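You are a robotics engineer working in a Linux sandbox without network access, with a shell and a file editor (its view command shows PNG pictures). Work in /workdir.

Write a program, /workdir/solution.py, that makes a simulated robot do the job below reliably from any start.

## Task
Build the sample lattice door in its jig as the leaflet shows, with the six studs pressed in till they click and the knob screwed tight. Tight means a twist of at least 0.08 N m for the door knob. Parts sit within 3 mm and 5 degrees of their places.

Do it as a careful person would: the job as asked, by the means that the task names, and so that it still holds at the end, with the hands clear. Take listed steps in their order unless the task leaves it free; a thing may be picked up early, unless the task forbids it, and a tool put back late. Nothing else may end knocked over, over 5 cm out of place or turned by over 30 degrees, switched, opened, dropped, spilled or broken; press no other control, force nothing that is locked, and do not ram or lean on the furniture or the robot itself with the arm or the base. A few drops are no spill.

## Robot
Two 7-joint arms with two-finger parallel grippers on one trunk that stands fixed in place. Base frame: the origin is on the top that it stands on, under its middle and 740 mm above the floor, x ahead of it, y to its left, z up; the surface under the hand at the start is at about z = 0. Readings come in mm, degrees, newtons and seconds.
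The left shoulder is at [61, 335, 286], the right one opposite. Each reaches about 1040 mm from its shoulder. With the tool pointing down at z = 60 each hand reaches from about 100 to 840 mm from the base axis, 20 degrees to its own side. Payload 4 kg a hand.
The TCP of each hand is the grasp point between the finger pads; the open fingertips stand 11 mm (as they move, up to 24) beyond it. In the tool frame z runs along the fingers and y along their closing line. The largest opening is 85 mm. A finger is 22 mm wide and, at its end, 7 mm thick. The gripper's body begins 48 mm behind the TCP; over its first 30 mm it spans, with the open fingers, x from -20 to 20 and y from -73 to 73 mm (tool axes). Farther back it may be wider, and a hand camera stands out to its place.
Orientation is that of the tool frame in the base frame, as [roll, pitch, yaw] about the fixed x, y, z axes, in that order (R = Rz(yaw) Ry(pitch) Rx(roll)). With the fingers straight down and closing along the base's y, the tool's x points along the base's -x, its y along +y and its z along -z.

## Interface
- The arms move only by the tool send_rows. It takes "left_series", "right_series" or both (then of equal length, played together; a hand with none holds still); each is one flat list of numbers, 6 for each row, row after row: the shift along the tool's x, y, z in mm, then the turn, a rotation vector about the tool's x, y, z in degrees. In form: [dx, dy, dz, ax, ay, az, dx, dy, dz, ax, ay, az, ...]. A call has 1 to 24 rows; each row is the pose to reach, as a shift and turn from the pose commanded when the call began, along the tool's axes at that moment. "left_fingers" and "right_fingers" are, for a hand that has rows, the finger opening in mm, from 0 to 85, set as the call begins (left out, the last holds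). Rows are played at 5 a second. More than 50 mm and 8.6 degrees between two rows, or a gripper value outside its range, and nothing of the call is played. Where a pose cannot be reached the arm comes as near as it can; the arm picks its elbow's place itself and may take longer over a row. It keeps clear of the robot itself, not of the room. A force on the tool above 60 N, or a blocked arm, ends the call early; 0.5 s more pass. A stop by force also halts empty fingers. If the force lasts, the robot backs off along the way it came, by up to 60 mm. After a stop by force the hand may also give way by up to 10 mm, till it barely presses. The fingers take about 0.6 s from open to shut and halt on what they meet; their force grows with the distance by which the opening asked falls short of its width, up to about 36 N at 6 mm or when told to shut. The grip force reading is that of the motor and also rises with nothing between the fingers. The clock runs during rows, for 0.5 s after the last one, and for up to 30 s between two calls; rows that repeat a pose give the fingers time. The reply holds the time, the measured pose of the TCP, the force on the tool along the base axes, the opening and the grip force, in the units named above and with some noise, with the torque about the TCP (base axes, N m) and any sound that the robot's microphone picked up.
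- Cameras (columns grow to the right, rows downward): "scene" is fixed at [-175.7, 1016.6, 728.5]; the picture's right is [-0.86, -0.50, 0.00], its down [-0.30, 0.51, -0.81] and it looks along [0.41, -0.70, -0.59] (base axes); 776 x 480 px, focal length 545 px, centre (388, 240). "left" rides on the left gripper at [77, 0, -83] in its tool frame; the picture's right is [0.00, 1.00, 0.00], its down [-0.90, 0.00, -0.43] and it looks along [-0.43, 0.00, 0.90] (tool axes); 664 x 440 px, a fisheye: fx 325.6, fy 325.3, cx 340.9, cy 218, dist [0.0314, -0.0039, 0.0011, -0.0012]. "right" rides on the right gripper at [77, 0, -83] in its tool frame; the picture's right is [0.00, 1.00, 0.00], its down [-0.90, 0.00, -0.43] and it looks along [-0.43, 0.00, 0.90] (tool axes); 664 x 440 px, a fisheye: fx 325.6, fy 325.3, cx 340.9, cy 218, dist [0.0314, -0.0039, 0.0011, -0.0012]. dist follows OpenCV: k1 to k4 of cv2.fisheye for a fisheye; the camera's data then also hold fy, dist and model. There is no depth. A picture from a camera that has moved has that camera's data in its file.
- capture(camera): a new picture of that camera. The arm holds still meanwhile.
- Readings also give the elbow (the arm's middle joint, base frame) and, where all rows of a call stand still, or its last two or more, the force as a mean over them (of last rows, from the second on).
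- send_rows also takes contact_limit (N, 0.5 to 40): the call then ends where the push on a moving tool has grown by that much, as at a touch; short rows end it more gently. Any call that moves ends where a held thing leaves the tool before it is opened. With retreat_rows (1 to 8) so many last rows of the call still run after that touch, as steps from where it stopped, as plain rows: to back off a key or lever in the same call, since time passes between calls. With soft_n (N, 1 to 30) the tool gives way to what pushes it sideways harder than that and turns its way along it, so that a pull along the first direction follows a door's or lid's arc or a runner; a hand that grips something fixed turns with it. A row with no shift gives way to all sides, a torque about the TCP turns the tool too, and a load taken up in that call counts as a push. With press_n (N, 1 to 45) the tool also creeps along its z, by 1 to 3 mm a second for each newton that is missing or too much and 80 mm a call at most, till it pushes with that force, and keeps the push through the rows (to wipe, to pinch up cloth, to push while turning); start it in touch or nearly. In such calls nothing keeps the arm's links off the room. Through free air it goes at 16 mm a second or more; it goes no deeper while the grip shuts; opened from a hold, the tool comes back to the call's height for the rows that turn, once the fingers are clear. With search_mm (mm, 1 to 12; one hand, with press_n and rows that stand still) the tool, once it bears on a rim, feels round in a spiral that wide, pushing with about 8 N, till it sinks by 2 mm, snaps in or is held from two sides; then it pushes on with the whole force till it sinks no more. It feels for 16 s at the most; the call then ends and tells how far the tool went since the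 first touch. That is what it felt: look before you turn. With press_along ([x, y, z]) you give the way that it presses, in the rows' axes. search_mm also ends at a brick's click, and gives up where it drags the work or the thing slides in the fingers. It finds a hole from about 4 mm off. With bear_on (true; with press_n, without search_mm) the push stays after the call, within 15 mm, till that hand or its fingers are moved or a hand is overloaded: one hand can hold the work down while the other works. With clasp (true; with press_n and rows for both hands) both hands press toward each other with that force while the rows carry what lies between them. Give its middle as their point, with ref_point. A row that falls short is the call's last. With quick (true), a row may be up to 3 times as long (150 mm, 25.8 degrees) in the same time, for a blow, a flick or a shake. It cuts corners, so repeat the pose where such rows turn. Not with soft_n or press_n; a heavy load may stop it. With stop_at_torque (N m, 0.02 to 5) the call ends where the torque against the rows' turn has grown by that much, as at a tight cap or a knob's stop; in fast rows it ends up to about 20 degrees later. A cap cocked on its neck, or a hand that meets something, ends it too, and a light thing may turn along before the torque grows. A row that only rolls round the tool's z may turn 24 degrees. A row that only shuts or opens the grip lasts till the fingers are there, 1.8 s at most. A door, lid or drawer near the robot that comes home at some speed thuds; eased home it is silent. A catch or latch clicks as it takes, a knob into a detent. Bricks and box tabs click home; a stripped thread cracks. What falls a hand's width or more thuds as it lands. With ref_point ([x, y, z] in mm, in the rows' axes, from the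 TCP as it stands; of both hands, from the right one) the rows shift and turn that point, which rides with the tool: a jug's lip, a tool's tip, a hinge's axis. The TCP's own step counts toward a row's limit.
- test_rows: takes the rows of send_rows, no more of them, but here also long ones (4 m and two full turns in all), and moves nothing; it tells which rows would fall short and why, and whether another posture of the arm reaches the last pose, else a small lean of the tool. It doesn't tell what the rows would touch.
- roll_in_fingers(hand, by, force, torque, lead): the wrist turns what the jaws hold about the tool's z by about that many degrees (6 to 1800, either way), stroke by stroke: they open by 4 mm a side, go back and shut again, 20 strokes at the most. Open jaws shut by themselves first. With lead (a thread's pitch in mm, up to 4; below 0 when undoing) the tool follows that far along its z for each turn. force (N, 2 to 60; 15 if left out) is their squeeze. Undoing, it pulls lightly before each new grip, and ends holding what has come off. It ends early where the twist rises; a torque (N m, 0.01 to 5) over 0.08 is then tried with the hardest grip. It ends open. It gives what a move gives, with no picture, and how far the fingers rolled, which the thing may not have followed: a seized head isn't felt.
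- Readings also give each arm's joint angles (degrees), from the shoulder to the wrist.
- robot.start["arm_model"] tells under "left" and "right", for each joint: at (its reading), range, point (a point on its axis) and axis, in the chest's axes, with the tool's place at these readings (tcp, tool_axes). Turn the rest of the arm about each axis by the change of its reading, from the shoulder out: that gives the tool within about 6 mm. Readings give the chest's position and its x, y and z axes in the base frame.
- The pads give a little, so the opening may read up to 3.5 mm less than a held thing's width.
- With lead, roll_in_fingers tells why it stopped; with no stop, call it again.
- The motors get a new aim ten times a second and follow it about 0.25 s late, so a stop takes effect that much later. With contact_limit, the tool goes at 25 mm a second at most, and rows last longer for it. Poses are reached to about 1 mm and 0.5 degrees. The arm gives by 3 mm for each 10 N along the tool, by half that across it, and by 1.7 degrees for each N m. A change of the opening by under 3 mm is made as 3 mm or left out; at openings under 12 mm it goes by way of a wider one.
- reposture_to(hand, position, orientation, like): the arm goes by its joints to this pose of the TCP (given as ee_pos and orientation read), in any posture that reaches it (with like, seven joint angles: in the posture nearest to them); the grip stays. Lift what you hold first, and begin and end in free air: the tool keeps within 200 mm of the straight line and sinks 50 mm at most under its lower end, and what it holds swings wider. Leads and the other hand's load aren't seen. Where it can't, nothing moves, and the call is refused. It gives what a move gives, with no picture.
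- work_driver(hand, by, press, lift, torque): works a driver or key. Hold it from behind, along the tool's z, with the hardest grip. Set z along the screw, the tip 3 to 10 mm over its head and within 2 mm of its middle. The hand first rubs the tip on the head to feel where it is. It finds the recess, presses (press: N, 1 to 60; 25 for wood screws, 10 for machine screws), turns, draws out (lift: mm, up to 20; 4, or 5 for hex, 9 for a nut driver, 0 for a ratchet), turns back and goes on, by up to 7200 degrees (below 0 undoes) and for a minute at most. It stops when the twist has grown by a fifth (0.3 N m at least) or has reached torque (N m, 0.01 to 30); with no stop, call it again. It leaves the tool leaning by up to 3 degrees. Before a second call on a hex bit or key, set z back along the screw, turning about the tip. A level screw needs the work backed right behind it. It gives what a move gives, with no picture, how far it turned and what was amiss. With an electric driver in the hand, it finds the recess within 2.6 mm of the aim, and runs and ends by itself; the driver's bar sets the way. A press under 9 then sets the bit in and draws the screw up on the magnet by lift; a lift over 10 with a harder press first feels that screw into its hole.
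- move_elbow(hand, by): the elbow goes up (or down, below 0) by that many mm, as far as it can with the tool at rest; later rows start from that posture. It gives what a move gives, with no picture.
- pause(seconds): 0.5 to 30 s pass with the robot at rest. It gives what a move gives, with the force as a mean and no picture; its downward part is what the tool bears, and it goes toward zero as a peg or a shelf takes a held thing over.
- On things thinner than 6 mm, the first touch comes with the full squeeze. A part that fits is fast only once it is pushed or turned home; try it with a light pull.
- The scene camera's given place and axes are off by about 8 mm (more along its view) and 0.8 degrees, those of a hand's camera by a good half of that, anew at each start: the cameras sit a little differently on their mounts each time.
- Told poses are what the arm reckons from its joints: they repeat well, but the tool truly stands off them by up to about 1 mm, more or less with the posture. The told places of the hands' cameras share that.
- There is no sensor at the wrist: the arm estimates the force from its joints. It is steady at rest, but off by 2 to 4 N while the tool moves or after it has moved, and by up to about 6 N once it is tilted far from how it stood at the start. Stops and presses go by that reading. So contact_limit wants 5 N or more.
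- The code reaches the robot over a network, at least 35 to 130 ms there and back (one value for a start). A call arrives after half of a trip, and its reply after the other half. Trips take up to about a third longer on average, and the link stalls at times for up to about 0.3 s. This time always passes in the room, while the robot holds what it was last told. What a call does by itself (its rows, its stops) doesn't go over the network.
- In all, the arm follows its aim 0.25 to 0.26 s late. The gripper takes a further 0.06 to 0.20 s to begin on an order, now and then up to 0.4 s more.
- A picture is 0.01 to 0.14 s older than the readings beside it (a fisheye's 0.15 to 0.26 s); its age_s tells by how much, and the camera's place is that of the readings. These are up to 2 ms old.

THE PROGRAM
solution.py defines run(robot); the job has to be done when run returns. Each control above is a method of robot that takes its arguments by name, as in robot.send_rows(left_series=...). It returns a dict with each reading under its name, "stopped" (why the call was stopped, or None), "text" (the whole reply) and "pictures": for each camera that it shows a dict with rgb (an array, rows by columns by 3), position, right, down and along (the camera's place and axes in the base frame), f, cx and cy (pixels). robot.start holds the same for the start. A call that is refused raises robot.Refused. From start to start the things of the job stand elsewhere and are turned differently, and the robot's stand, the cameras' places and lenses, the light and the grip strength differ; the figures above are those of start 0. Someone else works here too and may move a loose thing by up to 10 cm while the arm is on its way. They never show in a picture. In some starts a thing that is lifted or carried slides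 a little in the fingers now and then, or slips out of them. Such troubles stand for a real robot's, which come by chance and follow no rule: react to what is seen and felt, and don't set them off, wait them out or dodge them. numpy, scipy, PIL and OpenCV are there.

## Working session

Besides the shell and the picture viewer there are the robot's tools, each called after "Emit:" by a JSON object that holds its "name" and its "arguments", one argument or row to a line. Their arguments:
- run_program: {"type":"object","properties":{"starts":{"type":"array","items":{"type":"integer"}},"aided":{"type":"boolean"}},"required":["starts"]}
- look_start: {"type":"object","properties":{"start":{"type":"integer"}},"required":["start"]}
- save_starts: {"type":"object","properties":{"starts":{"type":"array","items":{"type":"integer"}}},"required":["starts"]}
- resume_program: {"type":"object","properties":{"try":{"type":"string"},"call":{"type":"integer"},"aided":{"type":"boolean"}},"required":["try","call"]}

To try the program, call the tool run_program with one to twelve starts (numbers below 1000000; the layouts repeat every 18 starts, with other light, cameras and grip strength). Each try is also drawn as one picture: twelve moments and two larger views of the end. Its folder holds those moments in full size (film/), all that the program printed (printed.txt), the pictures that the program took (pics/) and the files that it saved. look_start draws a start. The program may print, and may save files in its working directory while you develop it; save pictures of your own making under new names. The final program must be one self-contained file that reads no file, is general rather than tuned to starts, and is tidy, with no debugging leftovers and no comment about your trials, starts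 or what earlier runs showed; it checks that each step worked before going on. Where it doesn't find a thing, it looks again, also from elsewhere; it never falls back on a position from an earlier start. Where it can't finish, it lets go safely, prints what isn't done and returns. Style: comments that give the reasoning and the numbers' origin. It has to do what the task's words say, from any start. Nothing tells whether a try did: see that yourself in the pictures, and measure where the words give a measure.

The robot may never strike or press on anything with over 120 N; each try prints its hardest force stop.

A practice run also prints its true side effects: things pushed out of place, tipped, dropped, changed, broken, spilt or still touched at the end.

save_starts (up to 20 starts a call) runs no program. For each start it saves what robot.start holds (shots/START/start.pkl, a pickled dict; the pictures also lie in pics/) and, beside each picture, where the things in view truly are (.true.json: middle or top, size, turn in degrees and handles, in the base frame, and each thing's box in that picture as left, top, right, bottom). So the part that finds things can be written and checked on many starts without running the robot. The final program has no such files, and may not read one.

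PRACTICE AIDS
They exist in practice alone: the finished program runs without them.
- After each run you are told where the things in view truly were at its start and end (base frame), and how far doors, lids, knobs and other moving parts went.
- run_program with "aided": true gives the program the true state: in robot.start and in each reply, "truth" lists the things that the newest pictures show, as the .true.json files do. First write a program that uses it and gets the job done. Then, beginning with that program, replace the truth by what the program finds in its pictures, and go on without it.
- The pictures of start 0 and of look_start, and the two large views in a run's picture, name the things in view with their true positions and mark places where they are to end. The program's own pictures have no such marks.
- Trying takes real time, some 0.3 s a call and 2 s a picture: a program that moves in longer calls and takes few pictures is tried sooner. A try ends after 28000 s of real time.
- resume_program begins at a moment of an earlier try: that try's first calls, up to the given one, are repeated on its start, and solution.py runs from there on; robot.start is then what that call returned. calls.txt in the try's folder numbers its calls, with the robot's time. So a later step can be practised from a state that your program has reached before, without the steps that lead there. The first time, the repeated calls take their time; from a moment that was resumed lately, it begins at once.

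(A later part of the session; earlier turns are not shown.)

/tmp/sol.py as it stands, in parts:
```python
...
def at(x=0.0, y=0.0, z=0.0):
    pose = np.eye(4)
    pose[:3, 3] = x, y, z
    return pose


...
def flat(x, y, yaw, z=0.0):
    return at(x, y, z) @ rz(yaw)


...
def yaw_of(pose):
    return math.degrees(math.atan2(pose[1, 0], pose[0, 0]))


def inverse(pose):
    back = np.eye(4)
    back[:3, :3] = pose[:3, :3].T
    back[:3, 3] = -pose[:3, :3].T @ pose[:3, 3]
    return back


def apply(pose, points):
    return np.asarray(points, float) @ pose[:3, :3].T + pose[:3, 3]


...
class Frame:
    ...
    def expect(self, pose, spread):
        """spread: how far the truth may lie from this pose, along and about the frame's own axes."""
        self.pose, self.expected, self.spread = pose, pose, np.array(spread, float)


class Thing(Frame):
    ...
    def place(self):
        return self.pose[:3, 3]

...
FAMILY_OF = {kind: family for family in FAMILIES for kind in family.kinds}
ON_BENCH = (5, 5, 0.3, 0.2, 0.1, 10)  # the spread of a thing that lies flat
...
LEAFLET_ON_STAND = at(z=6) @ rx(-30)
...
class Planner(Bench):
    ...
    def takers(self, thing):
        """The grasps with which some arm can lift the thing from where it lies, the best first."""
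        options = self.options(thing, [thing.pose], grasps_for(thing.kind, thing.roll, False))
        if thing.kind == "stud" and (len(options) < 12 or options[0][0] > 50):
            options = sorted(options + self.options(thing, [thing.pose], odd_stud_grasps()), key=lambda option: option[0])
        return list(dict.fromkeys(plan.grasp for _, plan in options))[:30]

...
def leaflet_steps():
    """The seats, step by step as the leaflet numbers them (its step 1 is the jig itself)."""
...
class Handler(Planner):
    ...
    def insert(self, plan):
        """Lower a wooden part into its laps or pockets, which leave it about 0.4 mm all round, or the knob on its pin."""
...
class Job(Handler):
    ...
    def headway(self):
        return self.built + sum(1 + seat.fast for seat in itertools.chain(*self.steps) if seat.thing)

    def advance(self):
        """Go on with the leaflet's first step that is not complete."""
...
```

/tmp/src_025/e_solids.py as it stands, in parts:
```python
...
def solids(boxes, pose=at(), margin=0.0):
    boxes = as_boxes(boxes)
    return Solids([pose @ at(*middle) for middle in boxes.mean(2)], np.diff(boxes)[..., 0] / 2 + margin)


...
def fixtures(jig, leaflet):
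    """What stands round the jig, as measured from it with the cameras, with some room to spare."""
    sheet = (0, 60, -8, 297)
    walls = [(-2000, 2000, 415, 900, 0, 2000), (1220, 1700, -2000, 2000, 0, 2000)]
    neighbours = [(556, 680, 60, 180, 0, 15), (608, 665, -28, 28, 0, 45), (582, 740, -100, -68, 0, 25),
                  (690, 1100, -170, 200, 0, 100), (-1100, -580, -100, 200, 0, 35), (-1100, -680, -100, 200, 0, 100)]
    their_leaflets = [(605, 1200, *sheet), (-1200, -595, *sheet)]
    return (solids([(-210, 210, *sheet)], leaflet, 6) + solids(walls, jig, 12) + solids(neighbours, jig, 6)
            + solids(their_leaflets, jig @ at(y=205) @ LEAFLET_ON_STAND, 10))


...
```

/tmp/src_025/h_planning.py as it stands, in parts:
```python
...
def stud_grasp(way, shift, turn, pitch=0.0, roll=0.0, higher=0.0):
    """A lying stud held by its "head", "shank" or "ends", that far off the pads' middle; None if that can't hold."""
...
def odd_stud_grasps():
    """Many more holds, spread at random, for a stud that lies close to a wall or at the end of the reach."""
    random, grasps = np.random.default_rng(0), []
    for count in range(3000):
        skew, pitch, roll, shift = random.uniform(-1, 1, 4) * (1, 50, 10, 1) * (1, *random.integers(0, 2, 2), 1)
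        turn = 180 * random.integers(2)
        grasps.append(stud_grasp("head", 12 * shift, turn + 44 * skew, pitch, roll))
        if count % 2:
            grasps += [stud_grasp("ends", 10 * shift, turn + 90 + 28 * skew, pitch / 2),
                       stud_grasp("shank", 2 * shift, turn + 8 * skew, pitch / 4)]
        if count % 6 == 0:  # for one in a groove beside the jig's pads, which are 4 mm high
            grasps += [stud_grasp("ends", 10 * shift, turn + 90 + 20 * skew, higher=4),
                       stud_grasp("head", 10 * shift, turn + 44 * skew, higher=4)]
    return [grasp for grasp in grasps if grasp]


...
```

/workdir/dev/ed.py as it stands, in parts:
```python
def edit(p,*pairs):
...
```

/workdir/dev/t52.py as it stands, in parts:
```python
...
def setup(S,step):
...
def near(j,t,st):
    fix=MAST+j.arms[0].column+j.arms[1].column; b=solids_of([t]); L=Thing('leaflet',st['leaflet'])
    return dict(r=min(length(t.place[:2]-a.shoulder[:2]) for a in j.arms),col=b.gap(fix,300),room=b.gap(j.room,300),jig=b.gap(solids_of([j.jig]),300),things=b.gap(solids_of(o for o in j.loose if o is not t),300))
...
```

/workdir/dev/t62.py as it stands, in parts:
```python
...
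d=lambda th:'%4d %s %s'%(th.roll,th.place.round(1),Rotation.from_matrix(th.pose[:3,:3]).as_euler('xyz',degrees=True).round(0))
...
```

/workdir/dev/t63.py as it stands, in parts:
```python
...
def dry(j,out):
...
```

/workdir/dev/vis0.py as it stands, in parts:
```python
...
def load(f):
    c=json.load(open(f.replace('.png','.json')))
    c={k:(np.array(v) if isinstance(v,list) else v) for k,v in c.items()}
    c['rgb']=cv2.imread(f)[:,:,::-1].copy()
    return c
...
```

```bash
cd /workdir; cat dev/t11.py; cat dev/fake.py; cat dev/lib.py; for f in t57 t58 t59 t60 t61 t62 t63 t64; do echo "== $f"; head -30 dev/$f.py; done; ls shots | tr '\n' ' '
```

```text
# dry run of the planner on surveyed layouts
from fake import *
L=[]
sol.trace=lambda *a:L.append(' '.join(str(x) for x in a)); sol.trace_move=sol.dump=lambda *a:None
def go(S):
    st=pickle.load(open(f'../states/{S}.pk','rb')); r=Fake(S); j=Job(r); t=time.time(); out=[]
    j.jig=Thing('jig',st['jig']); j.furnish(st['leaflet']); j.loose=[Thing(k,T,ON_BENCH) for k,T in st['loose']]
    for a in j.arms: r.reposture_to(a.name,0,0,a.rest); a.read(r.now); a.aim=a.pose; a.parked=True
    Arm.picture=lambda s:None; j.surveyed=True; j.inspect=lambda *a:True; j.misfit=lambda *a:0; j.seek=j.align=lambda *a:None; j.check_door=lambda:True; j.press_home=lambda t:[j.touch(j.top_of(t,x*0.55*bounds(t.shape)[1][0]),over=28)[0].lift(30) for x in (1,-1)] and True
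    j.measure_held=lambda p:p.arm.pose@p.in_hand; j.lower=lambda p,aim,l:(p.arm.move(aim),0)[1]; sol.agreement=lambda *a:(1,1); sol.search=sol.refine=lambda *a:None
    sf=Arm.set_fingers
    def pick(p,old=j.pick):
        v=p.grasp.pose; out.append('%s%s:%s%d/%d'%(p.thing.kind[:2],'*' if p.goal[2,3]<5 else '',p.arm.name[0],v[0,3]+v[0,2]*24,round(math.degrees(math.acos(-v[2,2])))))
        r.next=p.grasp.width; old(p)
    def send(old=r.send_rows,**k):
        for h in HANDS:
            if k.get(h+'_fingers')==0: k[h+'_fingers']=getattr(r,'next',0)
        o=old(**k); o['text']='heard: snap'; return o
    r.send_rows=send; j.pick=pick
    def up(*a,old=j.touch,**k):
        arm,T=old(*a,**k); out.append('P%s%d'%(arm.name[0],round(math.degrees(math.acos(min(1,-T[2,2])))))); return arm,T
    def rr(*a,old=j.reach_round):
        arm,T,f=old(*a); out.append('K%s%d%s'%(arm.name[0],round(math.degrees(math.acos(min(1,-T[2,2])))),'' if f else 'c')); return arm,T,f
    j.touch=up; j.reach_round=rr; r.roll_in_fingers=lambda **k:dict(r.now,text='stopped: rose to the torque')
    def persist(done,action,n):
        for i in range(n):
            if done(): return
            action()
    j.persist=persist
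    def rec():
        raise Mishap(L[-1])
    j.recover=rec
    try: j.build()
    except Mishap as e:
        out.append('FAIL '+str(e)); pickle.dump({'loose':[(t.kind,t.pose) for t in j.loose],'fitted':[(t.kind,t.pose) for t in j.fitted],'now':r.now,'open':[[x.thing is None for x in st_] for st_ in j.steps],'parked':[a.parked for a in j.arms]},open(f'/tmp/fail{S}.pk','wb'))
    print(S,round(r.now['clock']),'s',round(time.time()-t),'cpu',getattr(r,'reps',0),'rep',' '.join(out),flush=True)
for S in map(int,sys.argv[1:]): go(S)
# kinematic stand-in for the robot (no pictures, no contacts)
from lib import *
class Fake:
    def __init__(s,start):
        s.start=pickle.load(open(f'/workdir/shots/{start}/start.pkl','rb')); s.now=dict(s.start); s.arms={h:Arm(s,h) for h in HANDS}; s.rows=0; s.calls=0; s.worst=99
    def put(s,h,T,q):
        s.now[h+'_ee_pos']=list(T[:3,3]); s.now[h+'_orientation']=list(Rotation.from_matrix(T[:3,:3]).as_euler('xyz',degrees=True)); s.now[h+'_joint angles']=list(q); s.arms[h].read(s.now)
    def send_rows(s,**k):
        h='left' if 'left_series' in k else 'right'; a=s.arms[h]; V=np.reshape(k[h+'_series'],(-1,6)); P=[stepped(a.pose,v) for v in V]
        for x,y in zip([a.pose]+P,P):
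            d=step_between(x,y); assert length(d[:3])<50 and (length(d[3:])<8.6 or length(d[3:5])<.1),d
        lim=a.limits; a.limits=lim*0+(-999,999); Q=a.follow(a.joints,P); a.limits=lim; assert Q,'lost'
        s.worst=min(s.worst,min(np.minimum(q-lim[:,0],lim[:,1]-q).min() for q in Q))
        if h+'_fingers' in k: s.now[h+'_grip_width']=k[h+'_fingers']
        s.put(h,P[-1],Q[-1]); s.rows+=len(P); s.calls+=1; s.now['clock']+=len(P)*.2+.6; return dict(s.now)
    def reposture_to(s,hand,position,orientation,like):
        s.put(hand,s.arms[hand].chain(np.array(like))[0],np.array(like,float)); s.now['clock']+=3; s.calls+=1; s.reps=getattr(s,'reps',0)+1; return dict(s.now)
import sys,glob,json,pickle,time
import numpy as np, cv2
np.set_printoptions(precision=2,suppress=True,linewidth=190)
_src=''.join(open(f).read() for f in sorted(glob.glob('/workdir/src/[a-z]_*.py')))
_src+=open('/workdir/dev/dbg.py').read()
if open('/tmp/sol.py').read()!=_src: open('/tmp/sol.py','w').write(_src)
sys.path.insert(0,'/tmp')
from sol import *
import sol
def data(f):
    c=json.load(open(f.replace('.png','.json'))); c['rgb']=cv2.imread(f)[:,:,::-1].copy(); return c
def save(n,im): cv2.imwrite('/workdir/pics/'+n,np.clip(im,0,255).astype(np.uint8)[:,:,::-1])
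def draw(p,things,sc=2,others=None,mask=True):
    im=cv2.resize(p.rgb,None,fx=sc,fy=sc,interpolation=cv2.INTER_CUBIC)
    if mask:
        cs,_=cv2.findContours(cv2.resize(p.usable,None,fx=sc,fy=sc,interpolation=cv2.INTER_NEAREST),cv2.RETR_LIST,cv2.CHAIN_APPROX_SIMPLE); cv2.drawContours(im,cs,-1,(255,0,255),1)
    for t in things:
        e=Edges(p,t,things if others is None else others)
        for u in e.pixels: cv2.circle(im,(int(((u[0]+.5)*sc-.5)*4),int(((u[1]+.5)*sc-.5)*4)),3,(0,0,255),-1,cv2.LINE_AA,2)
    return im
def crop(p,t,half=45,sc=3,others=()):
    u=p.project(t.pose[:3,3]); im=cv2.copyMakeBorder(draw(p,[t],sc,others),*[half*sc]*4,cv2.BORDER_CONSTANT)
    x,y=np.clip(u,0,np.array(p.rgb.shape[1::-1])-1).astype(int)*sc; return im[y:y+2*half*sc,x:x+2*half*sc]
def tile(ims,n):
    ims=list(ims); ims+=[np.zeros_like(ims[0])]*(-len(ims)%n); return np.vstack([np.hstack(ims[i:i+n]) for i in range(0,len(ims),n)])
def run_pictures(run,final=True):
    """all hand pictures of a run, with the survey's last mounts"""
    d=f'/workdir/runs/{run}'; P=pickle.load(open(d+'/pics.pk','rb'))
    fs=[f for f in sorted(glob.glob(d+'/pics/*.png'),key=lambda f:int(f.split('/')[-1].split('_')[0])) if 'scene' not in f and not f.split('/')[-1].startswith('000')]
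    try: M=dict(zip(HANDS,pickle.load(open(d+'/state.pk','rb'))['mounts']))
    except Exception: M={p[0]:p[3] for p in P}
    M={h:Frame(m) for h,m in M.items()}
    return [lambda f=f,p=p:Picture(data(f),M[p[0]],p[1]) for f,p in zip(fs,P)]
== t57
from lib import *
ims=[]
for a in sys.argv[1:]:
    run,ns=a.split(':'); P=run_pictures(run); ims+=[P[int(n)-1]().rgb for n in ns.split(',')]
save('p.png',tile(ims,2 if len(ims)<5 else 3))
== t58
from lib import *
from fake import Fake
sol.trace=lambda *a:None
run='021_start9'
P=run_pictures(run); st=pickle.load(open(f'../runs/{run}/state.pk','rb')); j=Job(Fake(0)); j.jig=Thing('jig',st['jig']); j.furnish(st['leaflet'])
j.loose=[Thing(k,T) for k,T in st['loose'] if not('stile' in k and T[1,3]<100)]
pics=[P[n-1]() for n in (19,20)]; lost=Thing('lock stile',at(290.4,-8.6,54.6)); lost.handled=True; t=time.time()
d=lambda th:'%4d %s %s'%(th.roll,th.place.round(1),Rotation.from_matrix(th.pose[:3,:3]).as_euler('xyz',degrees=True).round(1))
th,q=j.fallen_fit(pics,lost,80); print(d(th),q,agreement(pics,th,j.things),time.time()-t)
pickle.dump((th.pose,th.roll),open('/tmp/th.pk','wb'))
f=Thing(th.kind,th.pose,(5,5,6,15,3,10),th.roll)
for i in range(3):
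    t=time.time()
    mid=search(pics,f,j.things,(3,4,6,20,3,1)); f.expect(f.pose,f.spread); refine(pics,[f],[f],j.things,(4,3,2,2)); print(d(f),agreement(pics,f,j.things),time.time()-t)
save('p.png',tile([draw(p,[x],1,j.things,False) for x in (th,f) for p in pics],2))
== t59
# Monte Carlo: can a thing that has fallen on or beside the jig be taken?
from t52 import *
def sample(rng,kinds):
    while True:
        S=int(rng.integers(18)); kind=rng.choice(kinds); step=next(i for i,ss in enumerate(leaflet_steps()) if any(s.kind==kind for s in ss))
        j,st=setup(S,step); seats=list(j.due); rng.shuffle(seats); seat=next(s for s in seats if s.kind==kind)
        for s in [s for s in seats if s is not seat][:rng.integers(len(seats))]:
            j.loose.remove(next(t for t in j.loose if t.kind in FAMILY_OF[s.kind].kinds))
            s.thing=Thing(s.kind,j.door@s.pose@(inverse(STUD_AXIS) if s.kind=='stud' else at())); j.fitted.append(s.thing)
        old=next(t for t in j.loose if t.kind in FAMILY_OF[kind].kinds); j.loose.remove(old); ground=solids_of(j.things)
        for k in range(200):
            rolls=rolls_of(kind); roll=90 if kind=='knob' and rng.random()<.6 else rolls[rng.integers(len(rolls))] if rng.random()<.5 else 0
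            t=Thing(str(kind),j.jig.pose@flat(rng.uniform(-220,220),rng.uniform(-130,130),rng.uniform(0,360)),ON_BENCH,roll); t.handled=True
            if isinstance(t.shape,Turned):
                x0=4 if kind=='stud' else 0
                t.pose=raised(t.pose,ground.tops(apply(t.pose,[(x0,0,0)]))[0]+.2); body=lambda T:solids(t.shape.boxes,T,-.5 if kind=='stud' else -2)
                if body(t.pose).gap(ground)<0 or t.place[2]>30 and rng.random()<.7: continue
                if rng.random()<.5:
                    d=at(0,rng.choice([-1,1]),0)
                    for i in range(40):
                        if body(t.pose@d).gap(ground)<0: break
                        t.pose=t.pose@d
                    if abs(ground.tops(apply(t.pose,[(x0,0,0)]))[0]+.2-t.place[2])>.5: continue
            else:
                t.pose=settled(t,ground)
                if abs(t.pose[2,0])>.35 or abs(t.pose[2,1])>.35: continue
            if solids_of([t]).gap(j.room+MAST+j.arms[0].column+j.arms[1].column)<3: continue
            j.loose.append(t); return S,j,seat,t
if __name__=='__main__':
    rng=np.random.default_rng(int(sys.argv[1])); kinds=[k.replace('_',' ') for k in sys.argv[3].split(',')]
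== t60
from lib import *
ims=[]
for a in sys.argv[2:]:
    run,ns,xyz=a.split(':'); P=run_pictures(run); h=int(sys.argv[1])
    for n in ns.split(','):
        p=P[int(n)-1](); u=p.project(np.array(eval(xyz),float)).astype(int); im=cv2.copyMakeBorder(p.rgb,h,h,h,h,cv2.BORDER_CONSTANT)
        ims.append(cv2.resize(im[u[1]:u[1]+2*h,u[0]:u[0]+2*h],(330,330),interpolation=cv2.INTER_CUBIC))
save('p.png',tile(ims,4))
== t61
from lib import *
ims=[]
for a in sys.argv[1:]:
    run,n,u=a.split(':'); P=run_pictures(run); h=30; u=eval(u)
    p=P[int(n)-1](); im=cv2.copyMakeBorder(p.rgb,h,h,h,h,cv2.BORDER_CONSTANT)
    ims.append(cv2.resize(im[u[1]:u[1]+2*h,u[0]:u[0]+2*h],(300,300),interpolation=cv2.INTER_CUBIC))
    for z in (20,):
        from scipy.optimize import least_squares
        r=least_squares(lambda v:p.project(np.r_[v,z])-u,p.eye[:2]); print(a,r.x)
save('p.png',tile(ims,4))
== t62
from lib import *
from fake import Fake
sol.trace=lambda *a:None
d=lambda th:'%4d %s %s'%(th.roll,th.place.round(1),Rotation.from_matrix(th.pose[:3,:3]).as_euler('xyz',degrees=True).round(0))
def world(run,steps):
    st=pickle.load(open(f'../runs/{run}/state.pk','rb')); j=Job(Fake(0)); j.jig=Thing('jig',st['jig']); j.furnish(st['leaflet'])
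    for k in steps:
        for s in j.steps[k]: s.thing=Thing(s.kind,j.door@s.pose@(inverse(STUD_AXIS) if s.kind=='stud' else at())); j.fitted.append(s.thing)
    return j
CASES=[('022_start9',(54,55),'stud',(313.8,191.3)),('022_start6',(96,97),'stud',(193.8,358.2)),('022_start15',(60,61),'stud',(402.7,486.9)),('022_start15',(60,61),'stud',(300,520)),
('022_start0',(122,123),'knob',(304.7,-33)),('022_start8',(115,116),'knob',(304.6,-127.2)),('022_start16',(125,126),'knob',(362.6,-132.9)),('022_start3',(125,126),'knob',(314.6,-141.6)),('022_start11',(117,118),'knob',(272.2,213.2))]
if __name__=='__main__':
  ims=[]; out=[]
  for run,ns,kind,xy in CASES:
    j=world(run,(0,1) if kind=='stud' else (0,1,3,4,5,6)); P=run_pictures(run); pics=[P[n-1]() for n in ns]
    lost=Thing(kind,at(*xy,55)); lost.handled=True; t=time.time()
    spots=brass_spots(pics,lost,j.things,80); fits=[tumbled(pics,kind,s,j.things) for s in spots]
    print(run,kind,round(time.time()-t))
    for s,f in zip(spots,fits): print('   ',s,d(f),np.round(agreement(pics,f,j.things),2))
    f=max(fits,key=lambda f:agreement(pics,f,j.things)[1]); out.append((f.pose,f.roll))
    ims+=[crop(p,f,36,4,j.things) for p in pics]
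  pickle.dump(out,open('/tmp/tumbled.pk','wb'))
  save('p.png',tile(ims,6))
== t63
# dry recovery from tumbled poses
from t62 import *
import os
sol.trace_move=sol.dump=lambda *a:None
T=pickle.load(open('/tmp/tumbled.pk','rb'))
def dry(j,out):
    r=j.robot
    for a in j.arms: r.reposture_to(a.name,0,0,a.rest); a.read(r.now); a.aim=a.pose; a.parked=True
    Arm.picture=lambda s:None; j.surveyed=True; j.inspect=lambda *a:True; j.misfit=lambda *a:0; j.seek=j.align=lambda *a:None; j.check_door=lambda:True; j.press_home=lambda t:True
    j.measure_held=lambda p:p.arm.pose@p.in_hand; j.lower=lambda p,aim,l:(p.arm.move(aim),0)[1]; sol.agreement=lambda *a:(1,1); sol.search=sol.refine=lambda *a:None
    def pick(p,old=j.pick):
        out.append('%s%s:%s w%d t%d'%(p.thing.kind,'' if p.seat else '*',p.arm.name[0],p.grasp.width,round(math.degrees(math.acos(min(1,-p.pick[2,2]))))))
        r.next=p.grasp.width; old(p)
    def send(old=r.send_rows,**k):
        for h in HANDS:
            if k.get(h+'_fingers')==0: k[h+'_fingers']=getattr(r,'next',0)
        o=old(**k); o['text']='heard: snap'; return o
    r.send_rows=send; j.pick=pick
    def drag(t,s,*p,old=j.drag):
        P=t.pose; old(t,s,*p); t.expect(s@P,TUMBLED); out.append('drag %s'%(inverse(j.jig.pose)[:2,:2]@s[:2,3]).round())
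    j.drag=drag
    def fl(): j.loose.append(j.lost); j.lost=None
    j.find_lost=fl
if __name__=='__main__':
  for i in map(int,sys.argv[1:]):
    run,ns,kind,xy=CASES[i]; pose,roll=T[i]
    if i==1: pose=at(246.4,391.9,18.2)@rz(-140)@ry(-37)
    if i==2: pose=at(366.3,446.9,17.1)@rz(-123)@ry(80)
    j=world(run,(0,1) if kind=='stud' else (0,1,2,3,4,5,6)); t=Thing(kind,pose,TUMBLED,roll); t.handled=True; j.loose=[t]; out=[]; dry(j,out); t0=time.time()
    for s in j.steps[2]: s.fast=kind=='knob'
== t64
# all first looks after drops of studs/knobs in a run, refitted offline
from t62 import *
import re
L=[]; sol.trace=lambda *a:L.append(a)
ims=[]
for run in sys.argv[2:]:
    log=open(f'../runs/{run}/log.txt').read().split('\n'); P=run_pictures(run); n=0
    for i,l in enumerate(log):
        m=re.search(r'DROPPED (stud|knob) \[(.*)\]',l)
        if not m: continue
        kind=m[1]; xyz=np.array(m[2].split(),float); ns=[int(x.split()[2]) for x in log[i:i+30] if ' picture ' in x][:2]
        j=world(run,(0,1) if kind=='stud' else (0,1,5,6)); pics=[P[n-1]() for n in ns]
        for s in j.steps[2] if kind=='stud' else ():
            t=Thing('stud',raised(j.door@s.pose,2)@inverse(STUD_AXIS))
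            if agreement(pics,t,j.things)[0]>0.33: j.fitted.append(t)
        j.lost=Thing(kind,at(*xyz)); j.lost.handled=True; t=time.time()
        th,q=j.fallen_fit(pics,j.lost,80); t1=time.time(); L.clear(); f,q2=j.tumbled_fit(pics,th,80); ev=agreement(pics,f,j.things)[1]
        print(run,ns,kind,'%.0f+%.0f s'%(t1-t,time.time()-t1),'level',d(th),round(q,2),'->',d(f),round(q2,2),round(ev),'OK' if q2-.08+ev/600>SURE and j.has_room(f) else 'REJECT',flush=True)
        ims+=[crop(p,f,30,3,j.things) for p in pics]
save(sys.argv[1],tile(ims,10))
0 1 10 11 12 13 14 15 16 17 2 3 4 5 6 7 8 9 
```

```bash
cd /workdir; python3 - <<'E'
import cv2,numpy as np
ims=[cv2.imread(f'runs/028_start75/pics/{n:03d}_left.png') for n in (343,398,400,402)]
cv2.imwrite('pics/p.png',np.vstack([np.hstack(ims[:2]),np.hstack(ims[2:])]))
E
cat src/f_arms.py
```

```text
# ---------------------------------------------------------------------------
# The arms
# ---------------------------------------------------------------------------

class Mishap(Exception):
    """A step did not go as planned; the job goes on from what is seen next."""


def rows_between(start, end, shift=46.0, turn=8.2):
    """A straight way in rows of at most that shift and turn (the robot allows 50 mm and 8.6 degrees)."""
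    step = step_between(start, end)
    count = max(1, math.ceil(max(length(step[:3]) / shift, length(step[3:]) / turn)))
    return [stepped(start, step * (i + 1) / count) for i in range(count)]


class Arm:
    def __init__(self, robot, name):
        self.robot, self.name = robot, name
        self.outward = 1 if name == "left" else -1
        model, chest = robot.start["arm_model"][name], at(*robot.start["chest position"])
        chest[:3, :3] = np.transpose(robot.start["chest axes"])
        self.zero, self.limits = np.array(model["at"]), np.array(model["range"], float)
        self.limits[5, 0] = 11  # through a straight wrist the arm would flip into a posture that is hard to leave
        self.points, self.axes = apply(chest, model["point"]), unit(np.array(model["axis"]) @ chest[:3, :3].T)
        self.tool = at(*model["tcp"])
        self.tool[:3, :3] = np.transpose(model["tool_axes"])
        self.tool = chest @ self.tool
        self.shoulder = np.r_[self.points[0, :2], self.points[1, 2]]
        self.upper, self.fore = length(self.points[[3, 5]] - self.points[[1, 3]])
        self.hand = length(self.tool[:3, 3] - self.points[5])
        self.column = rod(self.shoulder * (1, 1, 0), self.shoulder + (0, 0, 50), 48 + 10)
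        self.opening = 85
        # The task: a hand camera sits some 5 mm (more along its view) and half a degree off its told place.
        self.mount = Frame(at(), (4, 4, 9, 0.5, 0.5, 0.5))
        self.parked, self.rest, self.clicks = False, None, 0
        self.read(robot.start)
        self.aim = self.lately = self.pose
        self.camera = inverse(self.pose) @ camera_pose(robot.start["pictures"][name])

    # --- Readings and motion

    def read(self, reply):
        self.pose = at(*reply[f"{self.name}_ee_pos"])
        self.pose[:3, :3] = Rotation.from_euler("xyz", reply[f"{self.name}_orientation"], degrees=True).as_matrix()
        self.joints = np.array(reply[f"{self.name}_joint angles"], float)
        self.width = reply[f"{self.name}_grip_width"]
        self.text, self.stopped = reply["text"], reply["stopped"]
        self.clicks += any(sound in self.text.partition("heard")[2] for sound in ("snap", "click"))
        self.reply = reply  # DBG

    def play(self, rows, opening=None, **options):
        """Play these poses, and tell whether they ran to their end."""
        if opening is not None:
            options[f"{self.name}_fingers"], self.opening = float(opening), opening
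        rows = [row for start, end in zip([self.aim] + rows, rows) for row in rows_between(start, end, 49.0, 8.5)]
        for first in range(0, len(rows), 24):
            way = [self.aim] + rows[first:first + 24]
            series = [float(value) for row in way[1:] for value in step_between(self.aim, row)]
            self.read(self.robot.send_rows(**{f"{self.name}_series": series}, **options))
            # Whatever stops the arm has happened some two rows earlier.
            self.lately = way[max(0, np.argmin([length((row - self.pose)[:3, 3]) for row in way]) - 2)]
            self.aim = way[-1]
            trace_move(self, self.aim, options)  # DBG
            # Rows count from the robot's own aim, which a stop, a press or a limit changes unasked.
            if self.stopped or "press_n" in options or length(self.pose[:3, 3] - self.aim[:3, 3]) > 6:
                self.aim = self.pose
            if self.stopped:
                break
        return not self.stopped

    def move(self, goal, shift=46.0, **options):
        """Straight to the goal; the repeated row lets the arm, which is 0.25 s late, come to rest."""
        return self.play(rows_between(self.aim, goal, shift) + [goal], **options)

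    def glide(self, rows, **options):
        """Rows through free air, where nothing should stop the arm."""
        if not self.play(rows + rows[-1:], **options):
            raise Mishap(f"the {self.name} arm was stopped: {self.stopped}")

    def arrive(self, goal, shift=46.0, within=0.8, **options):
        """Go straight to a pose in free air, and correct what the arm is still off when it has come to rest."""
        self.glide(rows_between(self.aim, goal, shift), **options)
        for attempt in range(4):
            miss = step_between(self.pose, goal)
            if max(length(miss[:3]), 1.5 * length(miss[3:])) < within:
                return
            self.aim = self.pose if attempt % 2 else self.aim
            self.glide(rows_between(self.aim, goal))
        if length(self.pose[:3, 3] - goal[:3, 3]) > within + 1.5:
            raise Mishap(f"the {self.name} arm does not get to its goal")

    def feel_down(self, goal, shift, within):
        """Go down toward the goal till something is felt, which is expected within that height over it."""
        self.move(goal, shift, contact_limit=5)
        # The force reading wanders by 4 N or so on the way, so a stop that comes early is put to a firmer test.
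        if "force on the tool changed" in str(self.stopped) and self.pose[2, 3] > goal[2, 3] + within:
            trace("EARLY", self.pose[2, 3] - goal[2, 3])  # DBG
            self.move(goal, shift, contact_limit=8)

    def press(self, force, rows):
        """Play the rows while pushing straight down."""
        self.play(rows, press_n=float(force), press_along=[float(value) for value in -self.aim[2, :3]])

    def rub(self, force, centre, reach):
        """Press lightly and go round in a widening spiral, so that a part drops in as it passes its place."""
        rows = []
        for i in range(24):
            radius, angle = reach * min(1, (i + 3) / 12) * (i < 22), i * 2 * math.pi / 7
            sway = flat(radius * math.cos(angle), radius * math.sin(angle), radius / 4 * math.sin(i * 1.4))
            rows.append(at(*centre) @ sway @ at(*-centre) @ self.aim)
        self.press(force, rows)

    def lift(self, height, shift=15.0, **options):
        self.glide(rows_between(self.aim, raised(self.aim, height), shift), **options)

    def set_fingers(self, opening):
        self.play([self.aim], opening)

    def picture(self):
        picture = Picture(self.robot.capture(camera=self.name)["pictures"][self.name], self.mount, self.width)
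        self.pose = picture.told @ inverse(self.camera)
        trace_picture(self, picture)  # DBG
        return picture

    def take_posture(self, joints):
        """Aloft, change over to this posture by the joints: a turn in rows also swings the elbow down sideways."""
        if np.abs(joints - self.joints).max() > 12:
            pose = self.chain(joints)[0]
            self.read(self.robot.reposture_to(
                hand=self.name, position=pose[:3, 3].tolist(), like=joints.tolist(),
                orientation=Rotation.from_matrix(pose[:3, :3]).as_euler("xyz", degrees=True).tolist()))
            self.aim = self.pose
            trace_move(self, pose, {"posture": joints.round().tolist()})  # DBG

    # --- Kinematics, from the robot's own arm model

    def chain(self, joints):
        """The tool's pose, and each joint's point and axis, at these readings."""
        turns = Rotation.from_rotvec(self.axes * (joints - self.zero)[:, None], degrees=True).as_matrix()
        pose, points, axes = at(), [], []
        for point, axis, turn in zip(self.points, self.axes, turns):
            points.append(apply(pose, point))
            axes.append(pose[:3, :3] @ axis)
            pose[:3, :3] = pose[:3, :3] @ turn
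            pose[:3, 3] = points[-1] - pose[:3, :3] @ point
        return pose @ self.tool, np.array(points), np.array(axes)

    def links(self, joints):
        """Upper arm and forearm, 50 mm thick round their axes, with 10 mm to spare."""
        points = self.chain(joints)[1]
        return sum((rod(a - 40 * unit(b - a), b + 40 * unit(b - a), 60) for a, b in (points[[1, 3]], points[[3, 5]])),
                   Solids())

    def body(self, joints):
        return self.links(joints) + hand_solids(85).along([self.chain(joints)[0] @ rz(turn) for turn in range(0, 360, 60)])

    def present(self):
        return self.links(self.joints) + hand_solids(round(self.width)).along(self.pose)

    def ease(self, pose):
        """Degrees left to the elbow's and the wrist's limits at this pose, with the elbow up."""
        wrist = pose[:3, 3] - self.hand * pose[:3, 2] - self.shoulder
        cosine = (wrist @ wrist - self.upper ** 2 - self.fore ** 2) / (2 * self.upper * self.fore)
        elbow = math.acos(np.clip(cosine, -1, 1))
        slope = math.atan2(wrist[2], length(wrist[:2])) - math.atan2(self.upper * math.sin(elbow),
                                                                     self.fore + self.upper * cosine)
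        forearm = np.r_[unit(wrist[:2]) * math.cos(slope), math.sin(slope)]
        bend = math.degrees(math.acos(np.clip(forearm @ pose[:3, 2], -1, 1)))
        # Nearly stretched, and with the wrist nearly straight, the arm can't move every way.
        return min(self.limits[3, 1] - math.degrees(elbow), math.degrees(elbow) - 12, self.limits[5, 1] - bend, bend - 15)

    def follow(self, joints, rows, care=1.0):
        """The postures in which the robot plays these rows (it takes the least joint motion), or None."""
        postures = []
        for row in rows:
            before = joints
            for _ in range(3):
                pose, points, axes = self.chain(joints)
                error = np.r_[(row - pose)[:3, 3] / 1000, Rotation.from_matrix((row @ inverse(pose))[:3, :3]).as_rotvec()]
                jacobian = np.hstack([np.cross(axes, pose[:3, 3] - points) / 1000, axes]).T
                joints = joints + np.degrees(
                    jacobian.T @ np.linalg.solve(jacobian @ jacobian.T + 1e-5 * np.eye(6), error))
            spare, had = (np.minimum(q - self.limits[:, 0], self.limits[:, 1] - q) for q in (joints, before))
            # The joints about the arm's length turn out up to some 10 degrees off this forecast.
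            if length(error) > 0.005 or np.abs(joints - before).max() > 30 or (
                    (spare < np.multiply(care, (10, 5, 10, 1.5, 10, 4, 12))) & (spare < had - 0.2)).any():
                return None
            postures.append(joints)
        return postures

    def polar(self, pose):
        """The pose as the wrist's bearing and distance, the TCP's height, and the tool's lean and twist."""
        wrist = pose[:3, 3] - self.hand * pose[:3, 2] - self.shoulder
        bearing = math.degrees(math.atan2(wrist[1], wrist[0]))
        local = rz(-bearing) @ pose
        lean = unit(np.array([local[1, 2], -local[0, 2], 0])) * math.degrees(math.acos(np.clip(-local[2, 2], -1, 1)))
        twist = yaw_of(stepped(at(), np.r_[0, 0, 0, -lean]) @ local)
        return np.array([bearing, length(wrist[:2]), pose[2, 3], lean[0], lean[1], twist])

    def from_polar(self, values):
        bearing, distance, height, lean_x, lean_y, twist = values
        wrist = flat(*self.shoulder[:2], bearing) @ at(distance)
        pose = stepped(wrist, np.array([0, 0, 0, lean_x, lean_y, 0])) @ rz(twist) @ DOWN @ at(z=self.hand)
        pose[2, 3] = height
        return pose

    def swing(self, corners, shift):
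        """Rows through these polar corners, evenly spaced within the limits of a row."""
        rows = []
        for start, end in zip(corners, corners[1:]):
            probes = [self.from_polar(start + (end - start) * part) for part in np.linspace(0, 1, 6)]
            steps = np.array([step_between(a, b) for a, b in zip(probes, probes[1:])])
            count = math.ceil(5 * max(length(steps[:, :3]).max() / shift, length(steps[:, 3:]).max() / 7.8))
            rows += [self.from_polar(start + (end - start) * (i + 1) / count) for i in range(count)]
        return rows

    def route(self, joints, start, end, carried, obstacles, shift=44.0, care=1.0):
        """Rows from start to end that touch nothing, and the posture they end in; None if there are none."""
        # Where it starts within the margin round a thing, it only has to get no nearer.
        everything = obstacles + self.column
        allowed, for_links = (np.minimum(0, body.gaps(others, 1) - 0.5) for body, others in (
            (carried.along(start), everything), (self.links(joints), obstacles)))
        if (carried.along(end).gaps(everything, 1) < allowed).any():
            return None
        a, goal = self.polar(start), self.polar(end)
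        # The twist goes into the last joint, so only one way round may stay within its range.
        twists = sorted((goal[5] + full for full in (-360, 0, 360)), key=lambda twist: abs(twist - a[5]))[:2]
        for twist in twists:
            b, failures = np.r_[goal[:5], twist], 0
            for corners in detours(a, b):
                rows = self.swing(corners, shift) + [end]
                if (carried.along(rows).gaps(everything, 1) < allowed).any():
                    continue
                postures = self.follow(joints, rows, care)
                if postures and (sum(map(self.links, postures[::-3]), Solids()).gaps(obstacles, 1) >= for_links).all():
                    return rows, postures[-1]
                failures += 1
                if failures == 4:
                    break
        return None

    def way_to(self, end, carried, obstacles, shift=44.0):
        """A route from where the arm is; if need be, one that uses up more of the joints' spare range."""
        routes = (self.route(self.joints, self.aim, end, carried, obstacles, shift, care) for care in (1.0, 0.3))
        return next(filter(None, routes), None)


def detours(a, b):
    """Ways between two polar poses, the plainest and lowest first."""
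    yield [a, b]
    for rise, out in sorted(itertools.product((0, 50, 130, 220), (0, -90, 90, -180, 180)),
                            key=lambda detour: 2.5 * detour[0] + abs(detour[1])):
        shift = np.array([0, out, rise, 0, 0, 0])
        yield [a, (a + b) / 2 + shift, b]
        yield [a, a + shift, b + shift, b]
        for part in (0.5, 1, 0):
            # Keep the heading on the way, and do all the turning at one spot.
            spot = (a + (b - a) * part + shift)[:3]
            yield [a] + [np.r_[spot, end[3:5], end[5] + end[0] - spot[0]] for end in (a, b)] + [b]
```

View /workdir/pics/p.png

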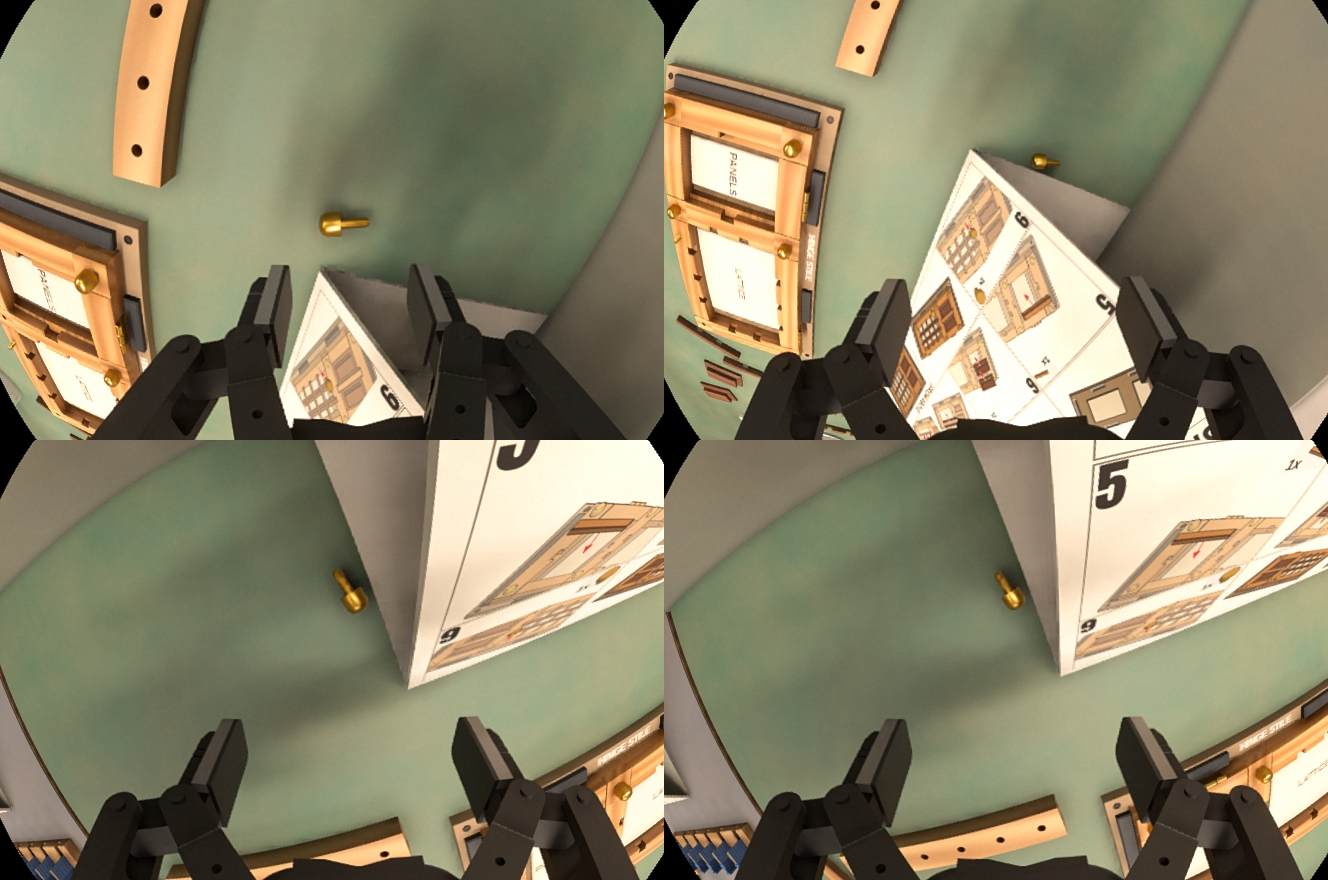

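```bash
cd /workdir; cat dev/t52.py; sed -n 30,60p dev/t59.py; sed -n 28,50p dev/t63.py; ls states
```

```text
# Monte Carlo: can a thing at a random free place be taken?
from fake import *
sol.trace=sol.trace_move=sol.dump=lambda *a:None
def setup(S,step):
    st=pickle.load(open(f'../states/{S}.pk','rb')); r=Fake(S); j=Job(r)
    j.jig=Thing('jig',st['jig']); j.furnish(st['leaflet']); j.loose=[Thing(k,T,ON_BENCH) for k,T in st['loose']]
    for a in j.arms: r.reposture_to(a.name,0,0,a.rest); a.read(r.now); a.aim=a.pose; a.parked=True
    for seats in j.steps[:step]:
        for s in seats:
            j.loose.remove(next(t for t in j.loose if t.kind in FAMILY_OF[s.kind].kinds))
            s.thing=Thing(s.kind,j.door@s.pose@(inverse(STUD_AXIS) if s.kind=='stud' else at())); j.fitted.append(s.thing)
    j.due=j.steps[step]; return j,st
def near(j,t,st):
    fix=MAST+j.arms[0].column+j.arms[1].column; b=solids_of([t]); L=Thing('leaflet',st['leaflet'])
    return dict(r=min(length(t.place[:2]-a.shoulder[:2]) for a in j.arms),col=b.gap(fix,300),room=b.gap(j.room,300),jig=b.gap(solids_of([j.jig]),300),things=b.gap(solids_of(o for o in j.loose if o is not t),300))
if __name__=='__main__':
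  if sys.argv[1]=='stat':
    R={}
    for S in range(18):
        j,st=setup(S,0)
        for t in j.loose:
            if t.kind!='rack': R.setdefault(t.kind.split()[-1],[]).append(list(near(j,t,st).values()))
    for k,v in R.items(): v=np.sort(np.array(v),0); print(k,'r',v[[0,1,-2,-1],0].round(),'col/room/jig/things',v[:3,1:].T.round().tolist())
  else:
    rng=np.random.default_rng(int(sys.argv[1])); steps=[int(x) for x in sys.argv[3].split(',')]
    for n in range(int(sys.argv[2])):
        S,step=int(rng.integers(18)),int(rng.choice(steps)); j,st=setup(S,step); seat=j.due[rng.integers(len(j.due))]
        t=next(t for t in j.loose if t.kind in FAMILY_OF[seat.kind].kinds); t.kind=seat.kind
        while True:
            x=rng.uniform(-510,100) if step<4 else rng.uniform(-50,550); t.pose=j.jig.pose@flat(x,rng.uniform(-290,335),rng.uniform(0,360)); d=near(j,t,st)
            a,b,_=apply(inverse(st['leaflet']),t.place); hard=min(d['col'],d['room'],d['jig'],d['things']*2,d['r']-200,690-d['r'])
            if not(abs(a)<225 and b>0) and d['col']>(25 if step==2 else 5) and d['room']>12 and d['jig']>0 and d['things']>8 and 100<d['r']<(815 if step in(2,3) else 680) and (hard<20 or rng.random()<.05): break
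        t0=time.time(); p=j.choose([seat],[t]); res='seat' if p and p.seat else 'detour' if p else 'DRAG' if step not in(2,7) and not j.takers(t) and j.way_out(t) is not None else 'FAIL %d'%len(j.takers(t))
        print(res,S,step,j.due.index(seat),t.kind,'(%.1f,%.1f,%.1f)'%(*t.place[:2],yaw_of(t.pose)),{k:round(v) for k,v in d.items()},'cpu',round(time.time()-t0),flush=True)
    rng=np.random.default_rng(int(sys.argv[1])); kinds=[k.replace('_',' ') for k in sys.argv[3].split(',')]
    for n in range(int(sys.argv[2])):
        S,j,seat,t=sample(rng,kinds); t0=time.time(); p=j.choose([seat],[t])
        res='seat' if p and p.seat else 'rolled' if p and t.overturned else 'detour' if p else 'DRAG' if isinstance(t.shape,Blocks) and not j.takers(t) and j.way_out(t) is not None else 'FAIL'
        L=inverse(j.jig.pose)@t.pose
        print(res,t.kind.replace(' ','_'),'S',S,'roll',t.roll,L[:3,3].round(1),round(yaw_of(L)),'tilt',(L[2,:2]*57).round(),'takers',len(j.takers(t)) if not p else '','cpu',round(time.time()-t0),flush=True)
    if i==2: pose=at(366.3,446.9,17.1)@rz(-123)@ry(80)
    j=world(run,(0,1) if kind=='stud' else (0,1,2,3,4,5,6)); t=Thing(kind,pose,TUMBLED,roll); t.handled=True; j.loose=[t]; out=[]; dry(j,out); t0=time.time()
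    for s in j.steps[2]: s.fast=kind=='knob'
    so=j.headway()
    for n in range(25):
        try: j.advance()
        except Mishap as e: out.append('['+str(e)+']')
        if os.environ.get('V'): print(out[-1:],round(time.time()-t0),len(j.takers(t)) if t in j.loose else '',flush=True)
        if j.headway()>so: break
    print(i,run,apply(inverse(j.door),head_of(Thing(kind,pose,TUMBLED,roll))).round(),n+1,round(time.time()-t0),'cpu |',' | '.join(out),flush=True)
0.pk
1.pk
10.pk
11.pk
12.pk
13.pk
14.pk
15.pk
16.pk
17.pk
2.pk
3.pk
4.pk
5.pk
6.pk
7.pk
8.pk
9.pk
```

```bash
cd /workdir/dev; cat > t70.py <<'E'
# Monte Carlo: a stud or knob that has been moved by up to 100 mm on the bench; dry run till it is seated
from t52 import *
from t63 import dry
def play(j,t,limit=14):
    out=[]; dry(j,out); t0=time.time()
    j.look=lambda *a,**k:None
    for s in j.steps[2]: s.fast=t.kind!='stud'
    def drag(th,s,*p,old=Job.drag):
        P=th.pose; old(j,th,s,*p); th.expect(s@P,ON_BENCH); out.append('drag %s'%(inverse(j.jig.pose)[:2,:2]@s[:2,3]).round())
    j.drag=drag
    def touch(*a,**k):
        arm,T=Job.touch(j,*a,**k); out.append('tilt%d'%round(math.degrees(math.acos(min(1,-T[2,2]))))); return arm,T
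    j.touch=touch
    so=j.headway(); ok=False
    for n in range(limit):
        try: j.advance()
        except Mishap as e:
            out.append('['+str(e)+']')
            if len(out)>2 and out[-1]==out[-2]==out[-3] and 'spot' in out[-1]: break
        if j.headway()>so: ok=True; break
    return ok,n+1,round(time.time()-t0),out
def world(S,kind):
    step=next(i for i,ss in enumerate(leaflet_steps()) if any(s.kind==kind for s in ss)); j,st=setup(S,step); return j,st
def only(j,t):
    fam=FAMILY_OF[t.kind].kinds; j.loose=[o for o in j.loose if o is t or o.kind not in fam]
if __name__=='__main__':
  if sys.argv[1]=='one':
    for a in sys.argv[2:]:
        S,kind,x,y,yaw=a.split(','); j,st=world(int(S),kind); t=next(o for o in j.loose if o.kind==kind); only(j,t); t.pose=flat(float(x),float(y),float(yaw))
        print(a,apply(inverse(st['leaflet']@inverse(LEAFLET_ON_STAND)),t.place).round(),'takers',len(j.takers(t)),*play(j,t),flush=True)
  else:
    rng=np.random.default_rng(int(sys.argv[1])); end=time.time()+float(sys.argv[2]); n=0
    while time.time()<end:
        S=int(rng.integers(18)); kind=str(rng.choice(sys.argv[3].split(','))); j,st=world(S,kind); ts=[o for o in j.loose if o.kind==kind]; t=ts[rng.integers(len(ts))]; P=t.pose
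        for k in range(30):
            b=rng.uniform(0,2*math.pi); r=rng.uniform(30,100); t.pose=flat(P[0,3]+r*math.cos(b),P[1,3]+r*math.sin(b),yaw_of(P)+rng.uniform(-40,40),P[2,3]); d=near(j,t,st)
            x,y,_=apply(inverse(st['leaflet']@inverse(LEAFLET_ON_STAND)),t.corners).T; plate=((abs(x)<213)&(y>-3)).any()
            if d['col']>-8 and d['room']>-3 and d['jig']>3 and d['things']>3 and not plate and apply(inverse(j.jig.pose),t.place)[1]>-370:
                n+=1
                if min(d['col']/2,d['room']/2,d['jig']*2,d['things']*2,d['r']-160,760-d['r'])<25 and len(j.takers(t))<6:
                    a='%d,%s,%.1f,%.1f,%.1f'%(S,kind,*t.place[:2],yaw_of(t.pose)); only(j,t); ok,m,cpu,out=play(j,t)
                    print('ok  ' if ok else 'FAIL',a,{k:round(v) for k,v in d.items()},m,cpu,' | '.join(out)[:200],flush=True); break
    print('samples',n)
E
python3 - <<'E'
import json,glob,pickle,numpy as np
st=pickle.load(open('/workdir/states/3.pk','rb'))
for k,T in st['loose']:
    if k=='stud': print(T[:3,3].round(),np.degrees(np.arctan2(T[1,0],T[0,0])).round())
print(st['leaflet'].round(2),st['jig'].round(2))
E
(timeout 200 python3 t70.py 1 120 stud > /tmp/mc1.txt 2>&1 &) ; timeout 200 python3 t70.py one 3,stud,612,126,167 3,stud,612,126,-167; sleep 100; cat /tmp/mc1.txt
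```

```text
[457. -56.   0.] -90.0
[545. 147.   0.] -158.0
[167. 104.   0.] 23.0
[160. 319.   0.] -110.0
[232. 361.   0.] 28.0
[368. 341.   0.] -69.0
[[-0.0000e+00  8.7000e-01  5.0000e-01  5.4097e+02]
 [-1.0000e+00 -0.0000e+00 -0.0000e+00 -9.9040e+01]
 [-0.0000e+00 -5.0000e-01  8.7000e-01  6.5500e+00]
 [ 0.0000e+00  0.0000e+00  0.0000e+00  1.0000e+00]] [[-0.0000e+00  1.0000e+00  0.0000e+00  3.2433e+02]
 [-1.0000e+00 -0.0000e+00  0.0000e+00 -8.0250e+01]
 [ 0.0000e+00  0.0000e+00  1.0000e+00 -1.7000e-01]
 [ 0.0000e+00  0.0000e+00  0.0000e+00  1.0000e+00]]
3,stud,612,126,167 [-225.   70.   -1.] takers 0 False 3 51 ['[no arm gets over the spot]', '[no arm gets over the spot]', '[no arm gets over the spot]']
3,stud,612,126,-167 [-225.   70.   -1.] takers 0 False 3 41 ['[no arm gets over the spot]', '[no arm gets over the spot]', '[no arm gets over the spot]']
FAIL 8,stud,96.1,47.0,103.4 {'r': 285, 'col': 29, 'room': 300, 'jig': 122, 'things': 155} 3 37 [no arm gets over the spot] | [no arm gets over the spot] | [no arm gets over the spot]
ok   12,stud,444.5,771.1,141.3 {'r': 585, 'col': 300, 'room': 10, 'jig': 300, 'things': 83} 2 19 stud*:l w27 t8 | stud:l w13 t18
```

```bash
cd /workdir; cp -r src src_028; python3 - <<'E'
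import sys; sys.path.insert(0,'/workdir/dev')
from ed import edit
edit('src/h_planning.py',('''                       stud_grasp("shank", 2 * shift, turn + 8 * skew, pitch / 4)]
''','''                       stud_grasp("shank", 2 * shift, turn + 8 * skew, pitch / 4)]
        if abs(pitch) > 25:  # for one that lies along something tall, from which the hand has to lean away
            grasps.append(stud_grasp("ends", 8 * shift, turn + 90 + 20 * skew, pitch))
'''))
edit('src/e_solids.py',('''    return (solids([(-210, 210, *sheet)], leaflet, 6) + solids(walls, jig, 12) + solids(neighbours, jig, 6)
            + solids(their_leaflets, jig @ at(y=205) @ LEAFLET_ON_STAND, 10))
''','''    # The leaflet leans back over a flat plate, so at its sides there is room for fingers under its edge.
    return (solids([(-170, 170, *sheet), (-210, 210, 0, 6, -8, 297)], leaflet, 6)
            + solids([(-210, 210, 0, 160, 0, 6)], leaflet @ inverse(LEAFLET_ON_STAND), 1.5)
            + solids(walls, jig, 12) + solids(neighbours, jig, 6)
            + solids(their_leaflets, jig @ at(y=205) @ LEAFLET_ON_STAND, 10))
'''))
E
cd dev; python3 -c "import lib"; (timeout 250 python3 t70.py one 8,stud,96.1,47.0,103.4 3,stud,590,124,150 3,stud,570,122,-170 > /tmp/mc1.txt 2>&1 &) ; timeout 250 python3 t70.py one 3,stud,612,126,167 3,stud,612,126,-167 3,stud,612,126,193 3,stud,612,126,120; cat /tmp/mc1.txt
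python3 - <<'E'
import cv2,numpy as np
ims=[cv2.imread(f'/workdir/runs/028_start75/pics/{n}.png') for n in ('000_scene','404_left','406_left','409_left')]
ims[0]=cv2.resize(ims[0][0:260,330:722],(664,440),interpolation=cv2.INTER_CUBIC)
cv2.imwrite('/workdir/pics/p.png',np.vstack([np.hstack(ims[:2]),np.hstack(ims[2:])]))
E
```

```text
3,stud,612,126,167 [-225.   70.   -1.] takers 0 False 3 39 ['[no arm gets over the spot]', '[no arm gets over the spot]', '[no arm gets over the spot]']
3,stud,612,126,-167 [-225.   70.   -1.] takers 0 False 3 41 ['[no arm gets over the spot]', '[no arm gets over the spot]', '[no arm gets over the spot]']
3,stud,612,126,193 [-225.   70.   -1.] takers 0 False 3 40 ['[no arm gets over the spot]', '[no arm gets over the spot]', '[no arm gets over the spot]']
3,stud,612,126,120 [-225.   70.   -1.] takers 0 False 3 42 ['[no arm gets over the spot]', '[no arm gets over the spot]', '[no arm gets over the spot]']
8,stud,96.1,47.0,103.4 [-138. -448.   -0.] takers 9 True 2 16 ['stud*:l w27 t30', 'stud:l w13 t18']
3,stud,590,124,150 [-223.   48.   -1.] takers 0 False 3 48 ['[no arm gets over the spot]', '[no arm gets over the spot]', '[no arm gets over the spot]']
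3,stud,570,122,-170 [-221.   28.   -1.] takers 0 True 3 31 ['tilt20', 'drag [-20.  -0.]', 'stud*:l w27 t23', 'stud:l w13 t18']
```

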